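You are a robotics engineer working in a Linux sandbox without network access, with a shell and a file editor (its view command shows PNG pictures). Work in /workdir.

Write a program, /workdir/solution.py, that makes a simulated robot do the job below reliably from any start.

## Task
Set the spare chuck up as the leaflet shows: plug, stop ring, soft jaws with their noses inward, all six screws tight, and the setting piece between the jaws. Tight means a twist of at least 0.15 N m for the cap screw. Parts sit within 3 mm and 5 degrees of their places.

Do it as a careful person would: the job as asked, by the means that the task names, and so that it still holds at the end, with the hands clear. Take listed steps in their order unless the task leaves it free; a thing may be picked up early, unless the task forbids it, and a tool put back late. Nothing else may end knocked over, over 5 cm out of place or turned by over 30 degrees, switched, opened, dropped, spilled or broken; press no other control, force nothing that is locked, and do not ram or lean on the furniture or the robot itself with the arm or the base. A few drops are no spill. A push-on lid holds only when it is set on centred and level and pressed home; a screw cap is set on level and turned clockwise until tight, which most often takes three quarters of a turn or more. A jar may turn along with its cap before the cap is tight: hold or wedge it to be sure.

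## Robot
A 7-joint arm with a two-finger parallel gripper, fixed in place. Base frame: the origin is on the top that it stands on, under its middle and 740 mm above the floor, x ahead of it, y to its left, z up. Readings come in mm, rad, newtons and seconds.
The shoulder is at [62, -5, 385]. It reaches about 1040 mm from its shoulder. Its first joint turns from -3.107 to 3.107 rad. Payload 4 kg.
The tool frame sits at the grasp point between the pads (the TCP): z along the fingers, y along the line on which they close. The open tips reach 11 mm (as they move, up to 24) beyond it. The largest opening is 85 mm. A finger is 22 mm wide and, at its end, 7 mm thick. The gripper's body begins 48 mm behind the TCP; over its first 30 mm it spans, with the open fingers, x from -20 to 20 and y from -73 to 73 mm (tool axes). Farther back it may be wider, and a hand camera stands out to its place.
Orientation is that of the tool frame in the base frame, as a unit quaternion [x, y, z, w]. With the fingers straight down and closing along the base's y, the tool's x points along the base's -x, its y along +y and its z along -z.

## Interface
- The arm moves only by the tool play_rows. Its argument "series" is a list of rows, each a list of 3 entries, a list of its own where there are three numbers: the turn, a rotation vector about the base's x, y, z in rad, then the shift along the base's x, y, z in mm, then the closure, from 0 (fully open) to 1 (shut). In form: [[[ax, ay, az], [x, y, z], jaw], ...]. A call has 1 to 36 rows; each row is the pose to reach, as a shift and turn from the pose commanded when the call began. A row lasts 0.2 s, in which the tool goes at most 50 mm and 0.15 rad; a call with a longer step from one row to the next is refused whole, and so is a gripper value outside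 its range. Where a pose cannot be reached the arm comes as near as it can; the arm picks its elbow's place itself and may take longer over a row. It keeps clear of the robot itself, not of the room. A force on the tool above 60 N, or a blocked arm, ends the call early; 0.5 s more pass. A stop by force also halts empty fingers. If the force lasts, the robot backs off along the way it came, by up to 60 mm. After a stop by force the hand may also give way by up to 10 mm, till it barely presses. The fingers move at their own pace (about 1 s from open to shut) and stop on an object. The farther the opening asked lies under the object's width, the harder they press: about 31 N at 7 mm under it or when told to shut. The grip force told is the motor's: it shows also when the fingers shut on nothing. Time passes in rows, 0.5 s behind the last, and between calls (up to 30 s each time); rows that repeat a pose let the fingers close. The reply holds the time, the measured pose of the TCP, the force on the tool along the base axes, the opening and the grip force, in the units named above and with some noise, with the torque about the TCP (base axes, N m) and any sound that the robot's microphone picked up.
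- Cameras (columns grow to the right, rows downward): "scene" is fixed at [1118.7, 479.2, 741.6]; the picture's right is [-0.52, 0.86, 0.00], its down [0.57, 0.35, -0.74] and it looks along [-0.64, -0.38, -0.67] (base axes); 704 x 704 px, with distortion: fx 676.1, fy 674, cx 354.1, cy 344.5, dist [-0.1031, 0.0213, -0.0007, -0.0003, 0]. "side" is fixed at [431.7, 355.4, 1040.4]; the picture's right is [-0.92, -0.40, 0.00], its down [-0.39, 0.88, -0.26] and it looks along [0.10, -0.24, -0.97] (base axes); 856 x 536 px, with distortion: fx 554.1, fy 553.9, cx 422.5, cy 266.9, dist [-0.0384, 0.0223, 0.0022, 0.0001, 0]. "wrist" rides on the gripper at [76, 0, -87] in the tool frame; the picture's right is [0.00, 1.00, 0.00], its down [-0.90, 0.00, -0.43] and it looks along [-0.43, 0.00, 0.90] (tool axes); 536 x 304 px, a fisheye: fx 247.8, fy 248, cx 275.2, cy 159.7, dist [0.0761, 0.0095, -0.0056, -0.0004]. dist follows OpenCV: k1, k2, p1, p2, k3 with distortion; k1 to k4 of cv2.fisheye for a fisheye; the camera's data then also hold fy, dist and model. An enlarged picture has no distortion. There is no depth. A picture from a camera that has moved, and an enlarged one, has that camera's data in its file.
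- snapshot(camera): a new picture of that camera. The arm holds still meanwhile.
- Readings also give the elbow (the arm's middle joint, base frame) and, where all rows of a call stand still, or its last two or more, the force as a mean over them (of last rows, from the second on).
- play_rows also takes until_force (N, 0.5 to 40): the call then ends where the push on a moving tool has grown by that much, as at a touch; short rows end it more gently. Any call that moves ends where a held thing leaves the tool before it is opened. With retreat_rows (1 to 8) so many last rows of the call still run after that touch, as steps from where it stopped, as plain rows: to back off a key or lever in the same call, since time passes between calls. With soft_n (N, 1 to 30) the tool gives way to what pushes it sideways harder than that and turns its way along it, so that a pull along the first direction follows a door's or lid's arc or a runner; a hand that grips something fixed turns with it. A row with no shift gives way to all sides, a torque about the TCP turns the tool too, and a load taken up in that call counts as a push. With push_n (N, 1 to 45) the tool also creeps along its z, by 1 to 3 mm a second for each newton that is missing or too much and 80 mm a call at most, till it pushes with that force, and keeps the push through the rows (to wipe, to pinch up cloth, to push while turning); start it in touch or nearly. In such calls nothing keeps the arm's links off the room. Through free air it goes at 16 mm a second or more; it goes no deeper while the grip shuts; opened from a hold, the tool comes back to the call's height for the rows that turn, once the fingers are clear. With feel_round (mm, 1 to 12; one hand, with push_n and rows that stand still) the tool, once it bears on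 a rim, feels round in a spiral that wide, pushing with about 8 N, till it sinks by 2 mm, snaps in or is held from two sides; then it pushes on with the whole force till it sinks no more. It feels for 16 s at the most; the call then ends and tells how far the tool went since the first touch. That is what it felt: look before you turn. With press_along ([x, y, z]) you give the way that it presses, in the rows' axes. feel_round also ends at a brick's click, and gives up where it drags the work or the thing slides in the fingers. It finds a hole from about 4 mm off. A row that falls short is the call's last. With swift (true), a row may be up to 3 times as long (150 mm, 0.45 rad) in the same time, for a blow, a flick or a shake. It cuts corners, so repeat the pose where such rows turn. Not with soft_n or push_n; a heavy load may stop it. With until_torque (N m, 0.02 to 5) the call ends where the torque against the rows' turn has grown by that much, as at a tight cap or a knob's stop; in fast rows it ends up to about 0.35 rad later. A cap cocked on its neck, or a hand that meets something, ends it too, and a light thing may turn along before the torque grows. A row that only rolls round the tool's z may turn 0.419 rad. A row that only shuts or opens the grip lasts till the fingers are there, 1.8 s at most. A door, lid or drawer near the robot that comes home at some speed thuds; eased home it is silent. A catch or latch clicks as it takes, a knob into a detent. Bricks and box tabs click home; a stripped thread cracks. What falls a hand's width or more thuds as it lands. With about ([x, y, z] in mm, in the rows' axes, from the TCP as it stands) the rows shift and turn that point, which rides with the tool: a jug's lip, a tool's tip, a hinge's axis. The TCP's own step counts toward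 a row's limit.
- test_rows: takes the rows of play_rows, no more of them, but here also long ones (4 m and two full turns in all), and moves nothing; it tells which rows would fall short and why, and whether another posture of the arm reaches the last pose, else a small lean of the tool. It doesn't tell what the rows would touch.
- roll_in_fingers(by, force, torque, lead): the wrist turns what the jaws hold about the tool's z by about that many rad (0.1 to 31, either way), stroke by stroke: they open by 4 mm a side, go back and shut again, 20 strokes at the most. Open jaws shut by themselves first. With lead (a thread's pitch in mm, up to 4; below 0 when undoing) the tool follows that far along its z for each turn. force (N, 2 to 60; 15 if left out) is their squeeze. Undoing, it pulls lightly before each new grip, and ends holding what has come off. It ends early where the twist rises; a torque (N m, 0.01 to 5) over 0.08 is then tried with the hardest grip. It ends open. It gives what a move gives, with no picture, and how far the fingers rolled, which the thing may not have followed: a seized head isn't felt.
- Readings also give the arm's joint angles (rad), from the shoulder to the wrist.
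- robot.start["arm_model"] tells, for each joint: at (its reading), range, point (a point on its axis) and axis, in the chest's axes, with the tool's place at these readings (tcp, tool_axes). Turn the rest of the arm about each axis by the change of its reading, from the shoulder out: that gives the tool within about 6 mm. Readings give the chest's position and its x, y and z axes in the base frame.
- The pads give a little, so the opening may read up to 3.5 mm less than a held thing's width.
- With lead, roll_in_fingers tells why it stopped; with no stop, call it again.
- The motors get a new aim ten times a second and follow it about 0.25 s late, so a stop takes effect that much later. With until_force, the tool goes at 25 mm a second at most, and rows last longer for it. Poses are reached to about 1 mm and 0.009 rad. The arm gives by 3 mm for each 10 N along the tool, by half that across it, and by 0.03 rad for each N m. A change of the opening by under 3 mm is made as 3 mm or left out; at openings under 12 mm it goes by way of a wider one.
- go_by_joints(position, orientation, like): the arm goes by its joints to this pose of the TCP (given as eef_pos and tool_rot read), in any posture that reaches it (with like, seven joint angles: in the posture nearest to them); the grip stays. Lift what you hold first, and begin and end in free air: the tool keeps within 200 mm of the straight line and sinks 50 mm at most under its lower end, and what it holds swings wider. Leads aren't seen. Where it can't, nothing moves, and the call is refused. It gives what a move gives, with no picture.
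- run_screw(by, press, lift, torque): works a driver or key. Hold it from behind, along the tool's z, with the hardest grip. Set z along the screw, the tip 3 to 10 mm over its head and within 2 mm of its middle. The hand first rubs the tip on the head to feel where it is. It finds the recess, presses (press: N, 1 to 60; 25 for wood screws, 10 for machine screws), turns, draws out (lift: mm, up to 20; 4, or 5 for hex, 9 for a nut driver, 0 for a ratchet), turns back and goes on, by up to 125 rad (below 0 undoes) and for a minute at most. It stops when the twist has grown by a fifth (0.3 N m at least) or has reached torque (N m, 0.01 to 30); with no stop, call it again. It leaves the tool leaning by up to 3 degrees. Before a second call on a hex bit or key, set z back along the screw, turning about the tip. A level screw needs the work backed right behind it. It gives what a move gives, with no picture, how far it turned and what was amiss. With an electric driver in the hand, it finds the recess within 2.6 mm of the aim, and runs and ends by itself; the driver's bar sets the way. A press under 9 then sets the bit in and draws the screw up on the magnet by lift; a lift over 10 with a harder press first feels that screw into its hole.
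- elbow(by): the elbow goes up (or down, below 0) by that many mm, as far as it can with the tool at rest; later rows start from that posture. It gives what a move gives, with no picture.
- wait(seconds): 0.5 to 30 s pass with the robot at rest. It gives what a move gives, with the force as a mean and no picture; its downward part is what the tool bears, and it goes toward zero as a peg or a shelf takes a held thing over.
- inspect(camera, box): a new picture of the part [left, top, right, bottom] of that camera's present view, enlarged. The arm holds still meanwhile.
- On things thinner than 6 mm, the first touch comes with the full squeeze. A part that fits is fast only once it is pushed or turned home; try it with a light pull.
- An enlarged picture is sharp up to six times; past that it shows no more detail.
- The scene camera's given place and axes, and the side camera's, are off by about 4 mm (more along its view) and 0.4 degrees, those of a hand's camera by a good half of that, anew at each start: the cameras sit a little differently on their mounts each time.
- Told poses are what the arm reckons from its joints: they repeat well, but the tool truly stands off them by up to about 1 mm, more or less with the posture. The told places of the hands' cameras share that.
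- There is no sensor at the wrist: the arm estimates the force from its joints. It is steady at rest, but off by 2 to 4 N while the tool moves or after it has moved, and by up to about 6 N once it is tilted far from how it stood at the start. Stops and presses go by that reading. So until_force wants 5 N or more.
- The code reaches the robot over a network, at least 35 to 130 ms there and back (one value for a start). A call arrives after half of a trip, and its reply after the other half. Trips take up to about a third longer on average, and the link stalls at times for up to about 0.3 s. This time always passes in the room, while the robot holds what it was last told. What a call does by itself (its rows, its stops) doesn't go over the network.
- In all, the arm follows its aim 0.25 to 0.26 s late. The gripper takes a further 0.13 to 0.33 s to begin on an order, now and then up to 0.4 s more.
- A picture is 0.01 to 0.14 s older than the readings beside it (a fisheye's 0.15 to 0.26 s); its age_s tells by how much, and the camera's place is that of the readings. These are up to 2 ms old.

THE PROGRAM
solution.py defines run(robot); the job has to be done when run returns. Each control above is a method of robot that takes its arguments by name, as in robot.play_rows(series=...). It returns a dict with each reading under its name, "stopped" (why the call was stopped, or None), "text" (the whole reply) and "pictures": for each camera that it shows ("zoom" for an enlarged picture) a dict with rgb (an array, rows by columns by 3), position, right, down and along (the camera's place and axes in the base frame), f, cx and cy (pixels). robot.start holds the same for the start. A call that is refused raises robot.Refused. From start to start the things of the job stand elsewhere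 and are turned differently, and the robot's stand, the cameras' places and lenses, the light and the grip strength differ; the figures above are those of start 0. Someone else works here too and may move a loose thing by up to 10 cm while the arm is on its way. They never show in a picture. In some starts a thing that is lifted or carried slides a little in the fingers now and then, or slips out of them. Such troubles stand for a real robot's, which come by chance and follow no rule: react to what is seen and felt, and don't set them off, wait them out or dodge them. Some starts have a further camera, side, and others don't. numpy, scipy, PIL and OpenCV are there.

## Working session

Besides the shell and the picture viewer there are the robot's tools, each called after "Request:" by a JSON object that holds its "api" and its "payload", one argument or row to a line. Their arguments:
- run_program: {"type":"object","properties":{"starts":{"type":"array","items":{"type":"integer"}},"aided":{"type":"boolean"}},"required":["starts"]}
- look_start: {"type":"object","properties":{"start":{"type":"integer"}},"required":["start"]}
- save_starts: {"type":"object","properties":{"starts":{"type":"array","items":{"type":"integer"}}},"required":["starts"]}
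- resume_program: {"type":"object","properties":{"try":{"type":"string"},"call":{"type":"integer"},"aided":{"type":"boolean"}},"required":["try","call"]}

Start 0 reads:
time_s: 0.0
eef_pos: [509.8, 289.4, 301.8]
tool_rot: [0.001, 1.0, 0.0, 0.0]
force: [0.0, 0.0, 0.0]
moment: [0.0, 0.0, 0.0]
grip_width: 85.1
gripper_force: 0.0
joint angles: [0.442, 0.632, -0.225, 1.328, 0.141, 1.197, 2.464]
elbow: [286.2, 101.0, 725.0]
chest position: [-0.1, 0.2, 384.8]
chest axes: [[1.0, 0.0, 0.0], [0.0, 1.0, 0.0], [0.0, 0.0, 1.0]]
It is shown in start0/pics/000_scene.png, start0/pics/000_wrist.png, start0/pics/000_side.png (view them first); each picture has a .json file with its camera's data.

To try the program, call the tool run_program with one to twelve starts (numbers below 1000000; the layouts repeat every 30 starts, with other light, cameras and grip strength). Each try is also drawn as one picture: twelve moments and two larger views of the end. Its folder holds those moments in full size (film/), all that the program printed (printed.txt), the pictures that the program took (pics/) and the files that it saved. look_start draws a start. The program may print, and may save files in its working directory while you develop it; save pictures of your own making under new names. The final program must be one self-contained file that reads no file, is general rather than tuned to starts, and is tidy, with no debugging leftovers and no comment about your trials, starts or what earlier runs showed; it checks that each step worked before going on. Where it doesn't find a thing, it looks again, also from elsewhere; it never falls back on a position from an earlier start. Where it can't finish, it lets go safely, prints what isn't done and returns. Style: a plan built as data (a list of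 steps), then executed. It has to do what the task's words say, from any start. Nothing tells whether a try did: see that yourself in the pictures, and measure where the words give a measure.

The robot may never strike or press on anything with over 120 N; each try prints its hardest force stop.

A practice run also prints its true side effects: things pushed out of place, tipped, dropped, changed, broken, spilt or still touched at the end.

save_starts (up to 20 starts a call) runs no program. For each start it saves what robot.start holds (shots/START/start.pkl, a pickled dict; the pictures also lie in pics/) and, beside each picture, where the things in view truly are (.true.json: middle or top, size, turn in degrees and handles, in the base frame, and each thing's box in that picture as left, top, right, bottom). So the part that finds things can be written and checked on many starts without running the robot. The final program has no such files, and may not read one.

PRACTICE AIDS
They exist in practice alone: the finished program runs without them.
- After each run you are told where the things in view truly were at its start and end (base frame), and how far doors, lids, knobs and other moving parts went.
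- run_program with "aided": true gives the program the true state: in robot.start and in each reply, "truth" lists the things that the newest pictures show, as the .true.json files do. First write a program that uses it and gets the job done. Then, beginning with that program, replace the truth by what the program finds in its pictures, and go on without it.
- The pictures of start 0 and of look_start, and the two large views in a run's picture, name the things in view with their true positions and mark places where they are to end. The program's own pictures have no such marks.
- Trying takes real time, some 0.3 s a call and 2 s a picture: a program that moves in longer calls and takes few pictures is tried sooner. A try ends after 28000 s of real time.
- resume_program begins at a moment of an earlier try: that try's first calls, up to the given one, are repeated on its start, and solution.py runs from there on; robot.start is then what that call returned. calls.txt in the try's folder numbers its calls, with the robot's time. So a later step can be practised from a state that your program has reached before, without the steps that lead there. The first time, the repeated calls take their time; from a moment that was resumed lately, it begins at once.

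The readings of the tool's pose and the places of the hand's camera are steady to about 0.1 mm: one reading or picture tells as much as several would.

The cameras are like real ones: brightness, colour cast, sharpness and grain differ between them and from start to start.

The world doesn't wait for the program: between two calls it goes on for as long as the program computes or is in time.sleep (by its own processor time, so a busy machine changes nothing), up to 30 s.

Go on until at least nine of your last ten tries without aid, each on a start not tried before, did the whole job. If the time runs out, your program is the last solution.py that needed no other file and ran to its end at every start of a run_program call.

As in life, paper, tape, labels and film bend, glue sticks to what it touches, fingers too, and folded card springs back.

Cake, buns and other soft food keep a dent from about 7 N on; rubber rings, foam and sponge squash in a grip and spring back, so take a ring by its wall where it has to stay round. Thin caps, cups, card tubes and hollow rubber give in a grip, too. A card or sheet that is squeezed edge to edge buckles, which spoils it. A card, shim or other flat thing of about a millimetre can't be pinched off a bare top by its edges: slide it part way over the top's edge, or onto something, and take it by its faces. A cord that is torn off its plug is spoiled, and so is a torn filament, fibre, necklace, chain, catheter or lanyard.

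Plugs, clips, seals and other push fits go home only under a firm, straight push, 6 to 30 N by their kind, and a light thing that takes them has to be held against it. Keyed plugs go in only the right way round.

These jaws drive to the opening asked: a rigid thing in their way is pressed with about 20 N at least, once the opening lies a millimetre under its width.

```bash
cd /workdir; ls -laR . | head -50; for f in start0/pics/*.json; do echo $f; cat $f; echo; done; nproc; free -g; python3 -c "import cv2,scipy,numpy;print(cv2.__version__,scipy.__version__,numpy.__version__)"; pip list 2>/dev/null
```

```text
.:
total 16
drwxr-xr-x  4 agent agent 4096 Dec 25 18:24 .
drwxr-xr-x 22 root  root  4096 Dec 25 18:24 ..
drwxr-xr-x  2 agent agent 4096 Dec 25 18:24 pics
drwxr-xr-x  3 agent agent 4096 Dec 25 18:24 start0

./pics:
total 8
drwxr-xr-x 2 agent agent 4096 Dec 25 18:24 .
drwxr-xr-x 4 agent agent 4096 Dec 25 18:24 ..

./start0:
total 12
drwxr-xr-x 3 agent agent 4096 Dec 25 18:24 .
drwxr-xr-x 4 agent agent 4096 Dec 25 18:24 ..
drwxr-xr-x 2 agent agent 4096 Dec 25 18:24 pics

./start0/pics:
total 1468
drwxr-xr-x 2 agent agent   4096 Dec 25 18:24 .
drwxr-xr-x 3 agent agent   4096 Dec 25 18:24 ..
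-rw-r--r-- 1 agent agent    274 Jan  1  1970 000_scene.json
-rw-r--r-- 1 agent agent 665947 Jan  1  1970 000_scene.png
-rw-r--r-- 1 agent agent    275 Jan  1  1970 000_side.json
-rw-r--r-- 1 agent agent 604925 Jan  1  1970 000_side.png
-rw-r--r-- 1 agent agent    267 Jan  1  1970 000_wrist.json
-rw-r--r-- 1 agent agent 207910 Jan  1  1970 000_wrist.png
start0/pics/000_scene.json
{"position": [1118.7, 479.2, 741.6], "right": [-0.5179, 0.8555, 0.0], "down": [0.5732, 0.347, -0.7423], "along": [-0.635, -0.3844, -0.6701], "f": 676.1, "cx": 354.1, "cy": 344.5, "fy": 674.0, "dist": [-0.1031, 0.0213, -0.0007, -0.0003, 0], "model": "radial", "age_s": 0.066}
start0/pics/000_side.json
{"position": [431.7, 355.4, 1040.4], "right": [-0.9155, -0.4024, 0.0], "down": [-0.3885, 0.8839, -0.2606], "along": [0.1048, -0.2385, -0.9655], "f": 554.1, "cx": 422.5, "cy": 266.9, "fy": 553.9, "dist": [-0.0384, 0.0223, 0.0022, 0.0001, 0], "model": "radial", "age_s": 0.095}
start0/pics/000_wrist.json
{"position": [435.3, 290.0, 389.7], "right": [0.0016, 1.0, 0.0], "down": [0.9034, -0.0015, 0.4289], "along": [0.4289, -0.0007, -0.9034], "f": 247.8, "cx": 275.2, "cy": 159.7, "fy": 248.0, "dist": [0.0761, 0.0095, -0.0056, -0.0004], "model": "fisheye", "age_s": 0.233}
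2
               total        used        free      shared  buff/cache   available
Mem:               3           0           3           0           0           3
Swap:              0           0           0
4.12.0 1.16.1 2.3.5
```

View /workdir/start0/pics/000_scene.png

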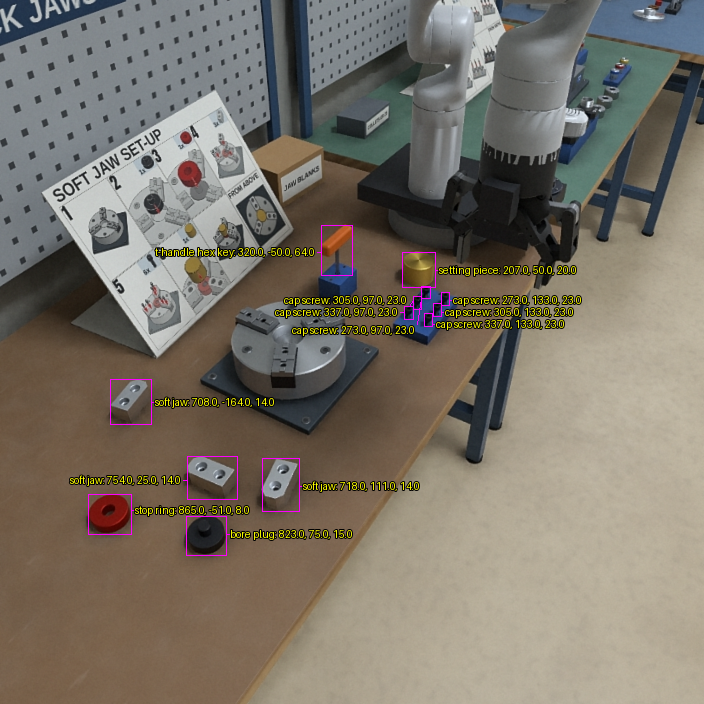

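View /workdir/start0/pics/000_wrist.png

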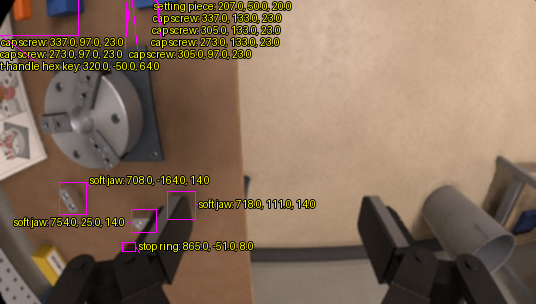

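View /workdir/start0/pics/000_side.png

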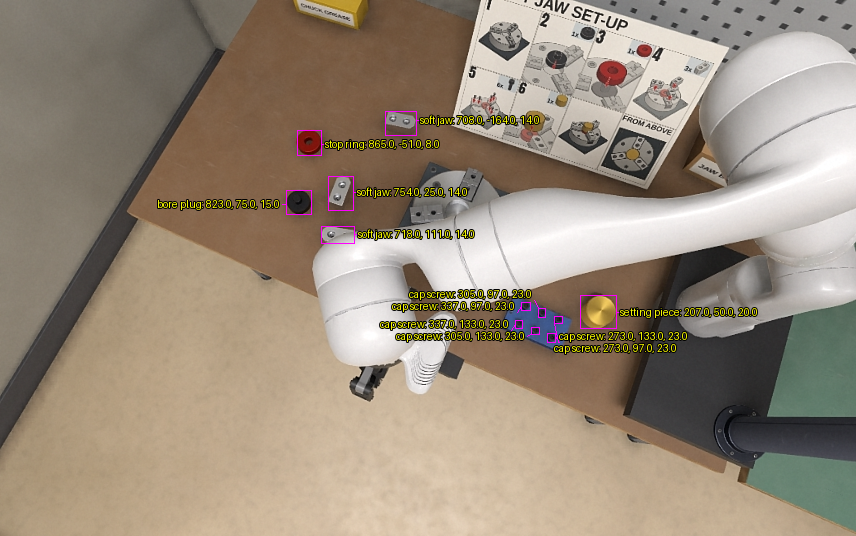

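Request:
{"api": "save_starts", "payload": {
  "starts": [0,1,2,3,4,5,6,7,8,9,10,11,12,13,14,15,16,17,18,19]
}}

```text
shots/0: start.pkl, pics/000_scene.true.json, pics/000_wrist.true.json, pics/000_side.true.json
shots/1: start.pkl, pics/000_scene.true.json, pics/000_wrist.true.json, pics/000_side.true.json
shots/2: start.pkl, pics/000_scene.true.json, pics/000_wrist.true.json, pics/000_side.true.json
shots/3: start.pkl, pics/000_scene.true.json, pics/000_wrist.true.json, pics/000_side.true.json
shots/4: start.pkl, pics/000_scene.true.json, pics/000_wrist.true.json, pics/000_side.true.json
shots/5: start.pkl, pics/000_scene.true.json, pics/000_wrist.true.json, pics/000_side.true.json
shots/6: start.pkl, pics/000_scene.true.json, pics/000_wrist.true.json, pics/000_side.true.json
shots/7: start.pkl, pics/000_scene.true.json, pics/000_wrist.true.json, pics/000_side.true.json
shots/8: start.pkl, pics/000_scene.true.json, pics/000_wrist.true.json, pics/000_side.true.json
shots/9: start.pkl, pics/000_scene.true.json, pics/000_wrist.true.json, pics/000_side.true.json
shots/10: start.pkl, pics/000_scene.true.json, pics/000_wrist.true.json, pics/000_side.true.json
shots/11: start.pkl, pics/000_scene.true.json, pics/000_wrist.true.json, pics/000_side.true.json
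shots/12: start.pkl, pics/000_scene.true.json, pics/000_wrist.true.json, pics/000_side.true.json
shots/13: start.pkl, pics/000_scene.true.json, pics/000_wrist.true.json, pics/000_side.true.json
shots/14: start.pkl, pics/000_scene.true.json, pics/000_wrist.true.json, pics/000_side.true.json
shots/15: start.pkl, pics/000_scene.true.json, pics/000_wrist.true.json, pics/000_side.true.json
shots/16: start.pkl, pics/000_scene.true.json, pics/000_wrist.true.json, pics/000_side.true.json
shots/17: start.pkl, pics/000_scene.true.json, pics/000_wrist.true.json, pics/000_side.true.json
start 18: the simulator could not run this start; take another
shots/19: start.pkl, pics/000_scene.true.json, pics/000_wrist.true.json, pics/000_side.true.json
```

```bash
cd /workdir; ls shots/0 shots/0/pics; cat shots/0/pics/000_scene.true.json; python3 -c "
import pickle
d=pickle.load(open('shots/0/start.pkl','rb'))
for k,v in d.items():
    if k=='pictures':
        for c,p in v.items(): print(c,{a:(b if a!='rgb' else b.shape) for a,b in p.items()})
    else: print(k,v)
"
```

```text
shots/0:
pics
start.pkl

shots/0/pics:
000_scene.json
000_scene.png
000_scene.true.json
000_side.json
000_side.png
000_side.true.json
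000_wrist.json
000_wrist.png
000_wrist.true.json
{"time_s": 0.0, "things": [{"name": "bore plug", "centre": [823.0, 75.0, 15.0], "size": [46.0, 46.0, 30.0], "yaw": 31.0, "tilt": 0, "foot_top_z": [0.0, 30.0], "box": [186, 516, 226, 555]}, {"name": "stop ring", "centre": [865.0, -51.0, 8.0], "size": [50.0, 50.0, 16.0], "yaw": -35.0, "tilt": 0, "foot_top_z": [0.0, 16.0], "box": [88, 494, 131, 534]}, {"name": "setting piece", "centre": [207.0, 50.0, 20.0], "size": [55.0, 55.0, 40.0], "yaw": -21.0, "tilt": 0, "foot_top_z": [0.0, 40.0], "box": [402, 252, 435, 287]}, {"name": "soft jaw", "centre": [718.0, 111.0, 14.0], "size": [60.0, 30.0, 28.0], "yaw": -165.0, "tilt": 0, "foot_top_z": [0.0, 28.0], "box": [262, 458, 299, 511]}, {"name": "soft jaw", "centre": [754.0, 25.0, 14.0], "size": [60.0, 30.0, 28.0], "yaw": 96.0, "tilt": 0, "foot_top_z": [0.0, 28.0], "box": [187, 456, 237, 499]}, {"name": "soft jaw", "centre": [708.0, -164.0, 14.0], "size": [60.0, 30.0, 28.0], "yaw": 11.0, "tilt": 0, "foot_top_z": [0.0, 28.0], "box": [110, 379, 151, 424]}, {"name": "cap screw", "centre": [337.0, 133.0, 23.0], "size": [13.0, 13.0, 33.0], "yaw": 0.0, "tilt": 0, "foot_top_z": [6.0, 39.0], "box": [424, 313, 432, 326]}, {"name": "cap screw", "centre": [305.0, 133.0, 23.0], "size": [13.0, 13.0, 33.0], "yaw": 0.0, "tilt": 0, "foot_top_z": [6.0, 39.0], "box": [433, 303, 441, 316]}, {"name": "cap screw", "centre": [273.0, 133.0, 23.0], "size": [13.0, 13.0, 33.0], "yaw": 0.0, "tilt": 0, "foot_top_z": [6.0, 39.0], "box": [441, 292, 449, 305]}, {"name": "cap screw", "centre": [337.0, 97.0, 23.0], "size": [13.0, 13.0, 33.0], "yaw": 0.0, "tilt": 0, "foot_top_z": [6.0, 39.0], "box": [404, 306, 413, 319]}, {"name": "cap screw", "centre": [305.0, 97.0, 23.0], "size": [13.0, 13.0, 33.0], "yaw": 0.0, "tilt":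 0, "foot_top_z": [6.0, 39.0], "box": [413, 296, 421, 309]}, {"name": "cap screw", "centre": [273.0, 97.0, 23.0], "size": [13.0, 13.0, 33.0], "yaw": 0.0, "tilt": 0, "foot_top_z": [6.0, 39.0], "box": [421, 286, 430, 298]}, {"name": "t-handle hex key", "centre": [320.0, -50.0, 64.0], "size": [76.0, 18.0, 116.0], "yaw": 180.0, "tilt": 0, "foot_top_z": [6.0, 122.0], "box": [321, 225, 352, 275]}]}stopped None
text time_s: 0.0
eef_pos: [509.8, 289.4, 301.8]
tool_rot: [0.001, 1.0, 0.0, 0.0]
force: [0.0, 0.0, 0.0]
moment: [0.0, 0.0, 0.0]
grip_width: 85.1
gripper_force: 0.0
joint angles: [0.442, 0.632, -0.225, 1.328, 0.141, 1.197, 2.464]
elbow: [286.2, 101.0, 725.0]
chest position: [-0.1, 0.2, 384.8]
chest axes: [[1.0, 0.0, 0.0], [0.0, 1.0, 0.0], [0.0, 0.0, 1.0]]
time_s 0.0
eef_pos [509.8, 289.4, 301.8]
tool_rot [0.001, 1.0, 0.0, 0.0]
force [0.0, 0.0, 0.0]
moment [0.0, 0.0, 0.0]
grip_width 85.1
gripper_force 0.0
joint angles [0.442, 0.632, -0.225, 1.328, 0.141, 1.197, 2.464]
elbow [286.2, 101.0, 725.0]
chest position [-0.1, 0.2, 384.8]
chest axes [[1.0, 0.0, 0.0], [0.0, 1.0, 0.0], [0.0, 0.0, 1.0]]
scene {'position': array([1118.7,  479.2,  741.6]), 'right': array([-0.5179,  0.8555,  0.    ]), 'down': array([ 0.5732,  0.347 , -0.7423]), 'along': array([-0.635 , -0.3844, -0.6701]), 'f': 676.1, 'cx': 354.1, 'cy': 344.5, 'fy': 674.0, 'dist': array([-0.1031,  0.0213, -0.0007, -0.0003,  0.    ]), 'model': 'radial', 'age_s': 0.066, 'rgb': (704, 704, 3)}
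wrist {'position': array([435.3, 290. , 389.7]), 'right': array([0.0016, 1.    , 0.    ]), 'down': array([ 0.9034, -0.0015,  0.4289]), 'along': array([ 4.289e-01, -7.000e-04, -9.034e-01]), 'f': 247.8, 'cx': 275.2, 'cy': 159.7, 'fy': 248.0, 'dist': array([ 0.0761,  0.0095, -0.0056, -0.0004]), 'model': 'fisheye', 'age_s': 0.233, 'rgb': (304, 536, 3)}
side {'position': array([ 431.7,  355.4, 1040.4]), 'right': array([-0.9155, -0.4024,  0.    ]), 'down': array([-0.3885,  0.8839, -0.2606]), 'along': array([ 0.1048, -0.2385, -0.9655]), 'f': 554.1, 'cx': 422.5, 'cy': 266.9, 'fy': 553.9, 'dist': array([-0.0384,  0.0223,  0.0022,  0.0001,  0.    ]), 'model': 'radial', 'age_s': 0.095, 'rgb': (536, 856, 3)}
arm_model {'at': [0.44139, 0.63146, -0.22567, 1.32907, 0.14155, 1.19695, 2.46406], 'range': [[-3.05433, 3.05433], [-2.19911, 2.19911], [-3.05433, 3.05433], [0.03491, 2.53073], [-3.05433, 3.05433], [-2.04204, 2.04204], [-3.05433, 3.05433]], 'point': [[60.0, 0.0, -128.3], [62.3, -4.9, 0.0], [177.3, 42.4, 169.8], [285.9, 100.6, 340.5], [433.5, 227.3, 265.2], [510.2, 289.2, 226.5], [510.0, 289.4, 59.0]], 'axis': [[0.0, 0.0, 1.0], [-0.4272, 0.9042, 0.0], [-0.5338, -0.2522, -0.8072], [-0.5796, 0.8041, 0.1321], [-0.7256, -0.583, 0.3654], [-0.6261, 0.7797, 0.0008], [0.0007, -0.0005, 1.0]], 'slides': [False, False, False, False, False, False, False], 'tcp': [509.9, 289.4, -83.0], 'tool_axes': [[-1.0, 0.001, 0.0007], [0.001, 1.0, 0.0005], [-0.0007, 0.0005, -1.0]]}
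```

```bash
cd /workdir; mkdir -p tmp; python3 -c "
import pickle,cv2,numpy as np,os
ims=[]
for s in range(20):
    if not os.path.exists(f'shots/{s}/start.pkl'): continue
    d=pickle.load(open(f'shots/{s}/start.pkl','rb'))
    p=d['pictures']
    print(s,d['eef_pos'],d['tool_rot'],[(c,q['rgb'].shape[:2],np.round(q['position']).tolist(),q['f']) for c,q in p.items()])
    im=p['scene']['rgb'][:,:,::-1]
    im=cv2.resize(im,(500,500),interpolation=cv2.INTER_AREA);cv2.putText(im,str(s),(10,30),0,1,(0,255,255),2)
    ims.append(im)
ims.append(ims[0]*0)
cv2.imwrite('tmp/m0.png',np.vstack([np.hstack(ims[i*4:i*4+4]) for i in range(3)]))
cv2.imwrite('tmp/m1.png',np.vstack([np.hstack(ims[i*4:i*4+4]) for i in range(3,5)]))
"
```

```text
0 [509.8, 289.4, 301.8] [0.001, 1.0, 0.0, 0.0] [('scene', (704, 704), [1119.0, 479.0, 742.0], 676.1), ('wrist', (304, 536), [435.0, 290.0, 390.0], 247.8), ('side', (536, 856), [432.0, 355.0, 1040.0], 554.1)]
1 [372.8, -275.7, 324.8] [-0.002, 1.0, 0.0, 0.0] [('scene', (704, 704), [1444.0, 490.0, 924.0], 865.4), ('wrist', (304, 536), [297.0, -275.0, 412.0], 247.8), ('side', (536, 856), [505.0, 247.0, 1069.0], 524.3)]
2 [456.9, 53.5, 375.5] [0.001, 1.0, 0.0, 0.001] [('scene', (704, 704), [479.0, 1108.0, 1227.0], 865.4), ('wrist', (304, 536), [381.0, 55.0, 463.0], 247.8), ('side', (536, 856), [123.0, 568.0, 1068.0], 538.8)]
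3 [229.8, -425.8, 329.1] [0.001, 1.0, 0.0, -0.001] [('scene', (704, 704), [1426.0, -735.0, 1457.0], 865.4), ('wrist', (304, 536), [155.0, -426.0, 417.0], 247.8), ('side', (536, 856), [520.0, -431.0, 1064.0], 617.9)]
4 [518.9, -162.4, 284.4] [0.0, 1.0, 0.0, 0.0] [('scene', (704, 704), [38.0, 512.0, 820.0], 563.3), ('wrist', (304, 536), [444.0, -163.0, 372.0], 247.8), ('side', (536, 856), [760.0, 259.0, 1040.0], 454.3)]
5 [451.4, 87.6, 381.2] [0.001, 1.0, 0.0, 0.0] [('scene', (704, 704), [638.0, 1220.0, 1076.0], 834.4), ('wrist', (304, 536), [375.0, 89.0, 469.0], 247.8), ('side', (536, 856), [259.0, 691.0, 1038.0], 500.2)]
6 [520.0, 241.5, 378.7] [0.0, 1.0, 0.0, 0.0] [('scene', (704, 704), [-0.0, 672.0, 748.0], 601.5), ('wrist', (304, 536), [444.0, 240.0, 466.0], 247.8), ('side', (536, 856), [758.0, 277.0, 1100.0], 466.0)]
7 [520.4, 216.2, 288.1] [0.0, 1.0, 0.0, 0.0] [('scene', (704, 704), [665.0, 949.0, 830.0], 688.0), ('wrist', (304, 536), [444.0, 215.0, 376.0], 247.8), ('side', (536, 856), [196.0, 640.0, 1062.0], 608.3)]
8 [259.0, 347.0, 312.2] [0.0, 1.0, 0.0, 0.0] [('scene', (704, 704), [1019.0, 626.0, 685.0], 620.0), ('wrist', (304, 536), [182.0, 347.0, 400.0], 247.8), ('side', (536, 856), [530.0, 401.0, 1025.0], 539.8)]
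9 [503.5, -204.9, 300.3] [-0.001, 1.0, 0.0, 0.001] [('scene', (704, 704), [-180.0, 424.0, 686.0], 749.9), ('wrist', (304, 536), [427.0, -206.0, 388.0], 247.8), ('side', (536, 856), [613.0, 91.0, 1102.0], 538.2)]
10 [556.8, -153.5, 315.5] [0.0, 1.0, -0.001, 0.0] [('scene', (704, 704), [1051.0, 398.0, 791.0], 622.5), ('wrist', (304, 536), [480.0, -154.0, 403.0], 247.8), ('side', (536, 856), [524.0, 173.0, 1046.0], 497.5)]
11 [500.9, -51.8, 313.2] [0.0, 1.0, 0.0, 0.0] [('scene', (704, 704), [1227.0, 305.0, 616.0], 643.5), ('wrist', (304, 536), [425.0, -51.0, 401.0], 247.8), ('side', (536, 856), [736.0, 293.0, 980.0], 570.5)]
12 [105.6, 488.7, 331.3] [-0.001, 1.0, -0.001, 0.001] [('scene', (704, 704), [589.0, 1304.0, 1001.0], 865.4), ('wrist', (304, 536), [30.0, 487.0, 419.0], 247.8), ('side', (536, 856), [191.0, 532.0, 1068.0], 641.4)]
13 [574.2, 187.8, 353.0] [0.0, 1.0, 0.001, 0.0] [('scene', (704, 704), [56.0, 539.0, 798.0], 596.7), ('wrist', (304, 536), [499.0, 186.0, 440.0], 247.8), ('side', (536, 856), [718.0, 455.0, 1363.0], 691.5)]
14 [465.2, 167.9, 289.0] [0.0, 1.0, 0.0, 0.0] [('scene', (704, 704), [399.0, 1152.0, 740.0], 704.0), ('wrist', (304, 536), [389.0, 167.0, 377.0], 247.8), ('side', (536, 856), [-13.0, 529.0, 1014.0], 518.7)]
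15 [88.5, 417.9, 296.7] [0.0, 1.0, 0.0, 0.0] [('scene', (704, 704), [600.0, 1138.0, 686.0], 671.2), ('wrist', (304, 536), [14.0, 418.0, 384.0], 247.8), ('side', (536, 856), [202.0, 608.0, 1077.0], 557.2)]
16 [445.0, 213.2, 289.4] [-0.001, 1.0, 0.001, 0.001] [('scene', (704, 704), [1225.0, 589.0, 1188.0], 865.4), ('wrist', (304, 536), [369.0, 214.0, 377.0], 247.8), ('side', (536, 856), [626.0, 631.0, 1389.0], 691.5)]
17 [538.5, 73.2, 289.1] [0.001, 1.0, 0.0, 0.001] [('scene', (704, 704), [1257.0, -786.0, 1010.0], 793.1), ('wrist', (304, 536), [463.0, 74.0, 377.0], 247.8), ('side', (536, 856), [358.0, -399.0, 1063.0], 513.4)]
19 [315.1, 378.5, 371.6] [-0.001, 1.0, 0.0, 0.0] [('scene', (704, 704), [1214.0, 196.0, 744.0], 605.4), ('wrist', (304, 536), [238.0, 378.0, 460.0], 247.8), ('side', (536, 856), [369.0, 306.0, 1050.0], 579.5)]
```

View /workdir/tmp/m0.png

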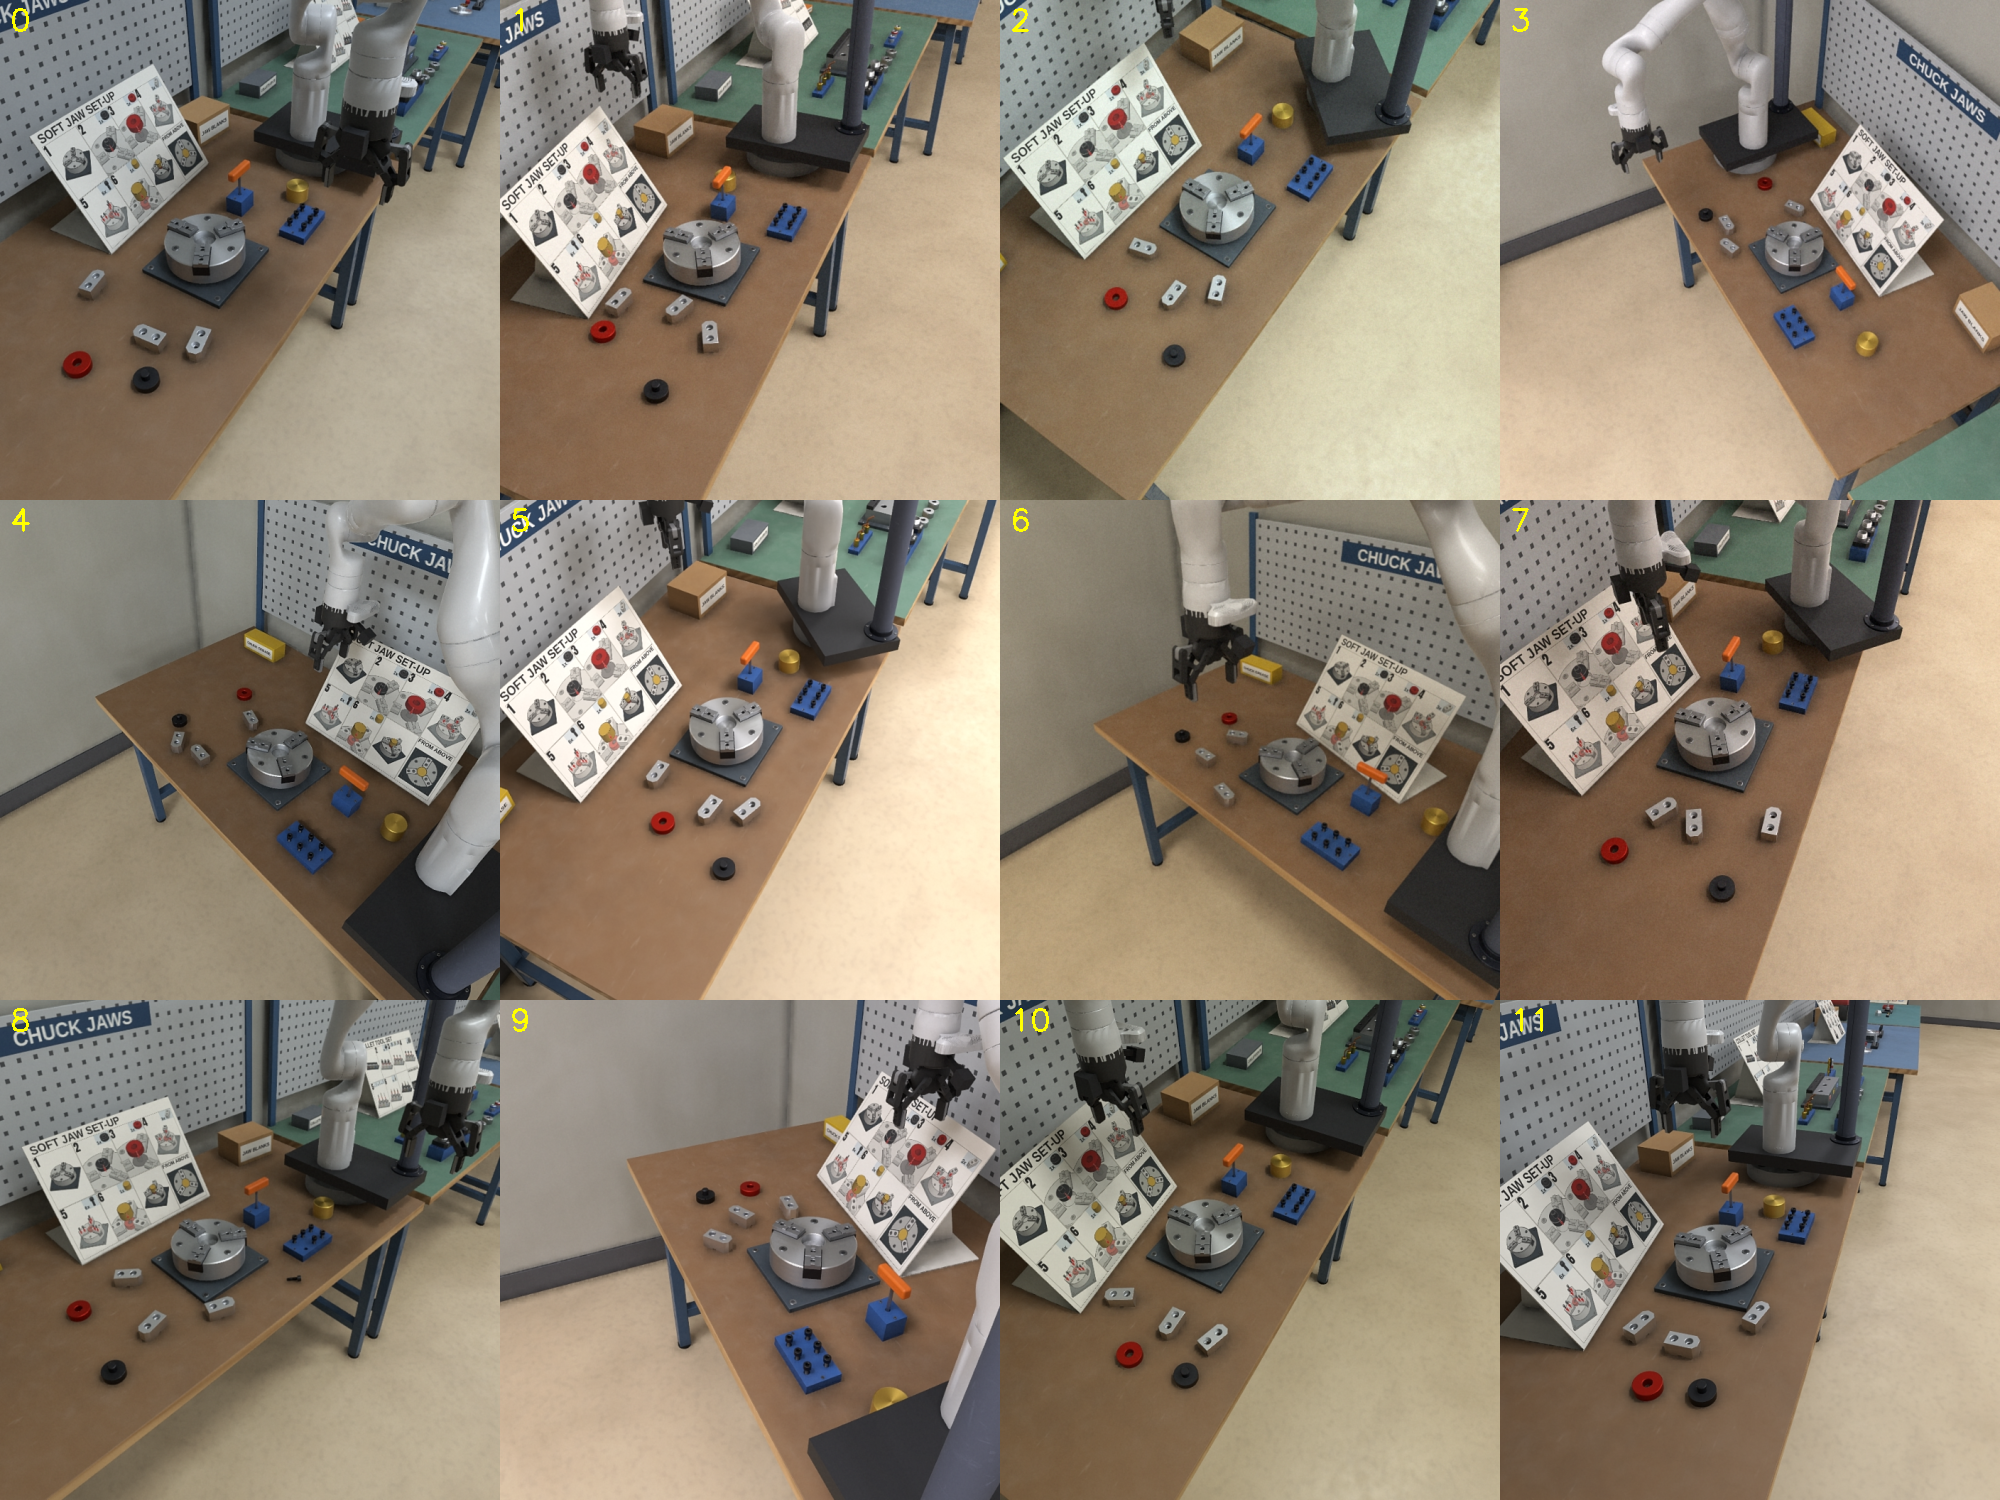

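View /workdir/tmp/m1.png

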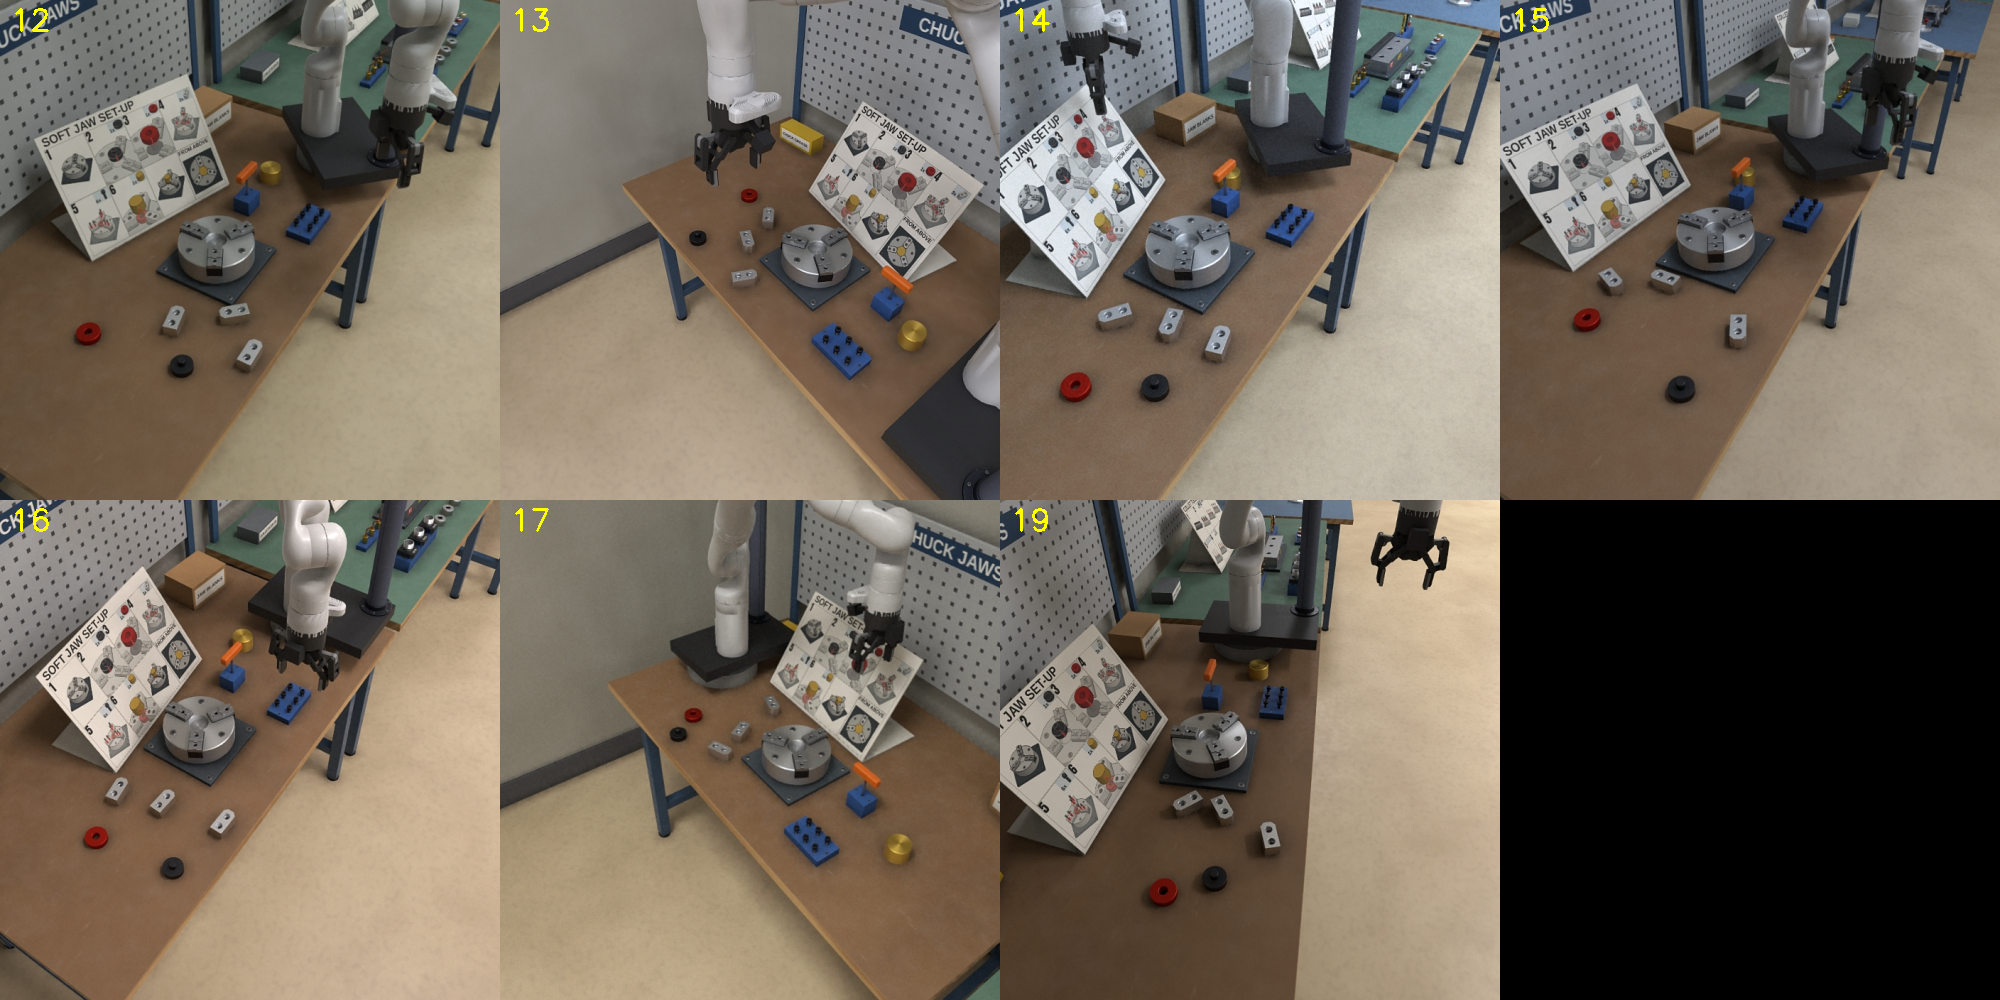

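Request:
{"api": "save_starts", "payload": {
  "starts": [20,21,22,23,24,25,26,27,28,29,48]
}}

```text
shots/20: start.pkl, pics/000_scene.true.json, pics/000_wrist.true.json, pics/000_side.true.json
shots/21: start.pkl, pics/000_scene.true.json, pics/000_wrist.true.json, pics/000_side.true.json
shots/22: start.pkl, pics/000_scene.true.json, pics/000_wrist.true.json, pics/000_side.true.json
shots/23: start.pkl, pics/000_scene.true.json, pics/000_wrist.true.json, pics/000_side.true.json
shots/24: start.pkl, pics/000_scene.true.json, pics/000_wrist.true.json, pics/000_side.true.json
shots/25: start.pkl, pics/000_scene.true.json, pics/000_wrist.true.json, pics/000_side.true.json
shots/26: start.pkl, pics/000_scene.true.json, pics/000_wrist.true.json, pics/000_side.true.json
shots/27: start.pkl, pics/000_scene.true.json, pics/000_wrist.true.json, pics/000_side.true.json
shots/28: start.pkl, pics/000_scene.true.json, pics/000_wrist.true.json, pics/000_side.true.json
shots/29: start.pkl, pics/000_scene.true.json, pics/000_wrist.true.json, pics/000_side.true.json
shots/48: start.pkl, pics/000_scene.true.json, pics/000_wrist.true.json, pics/000_side.true.json
```

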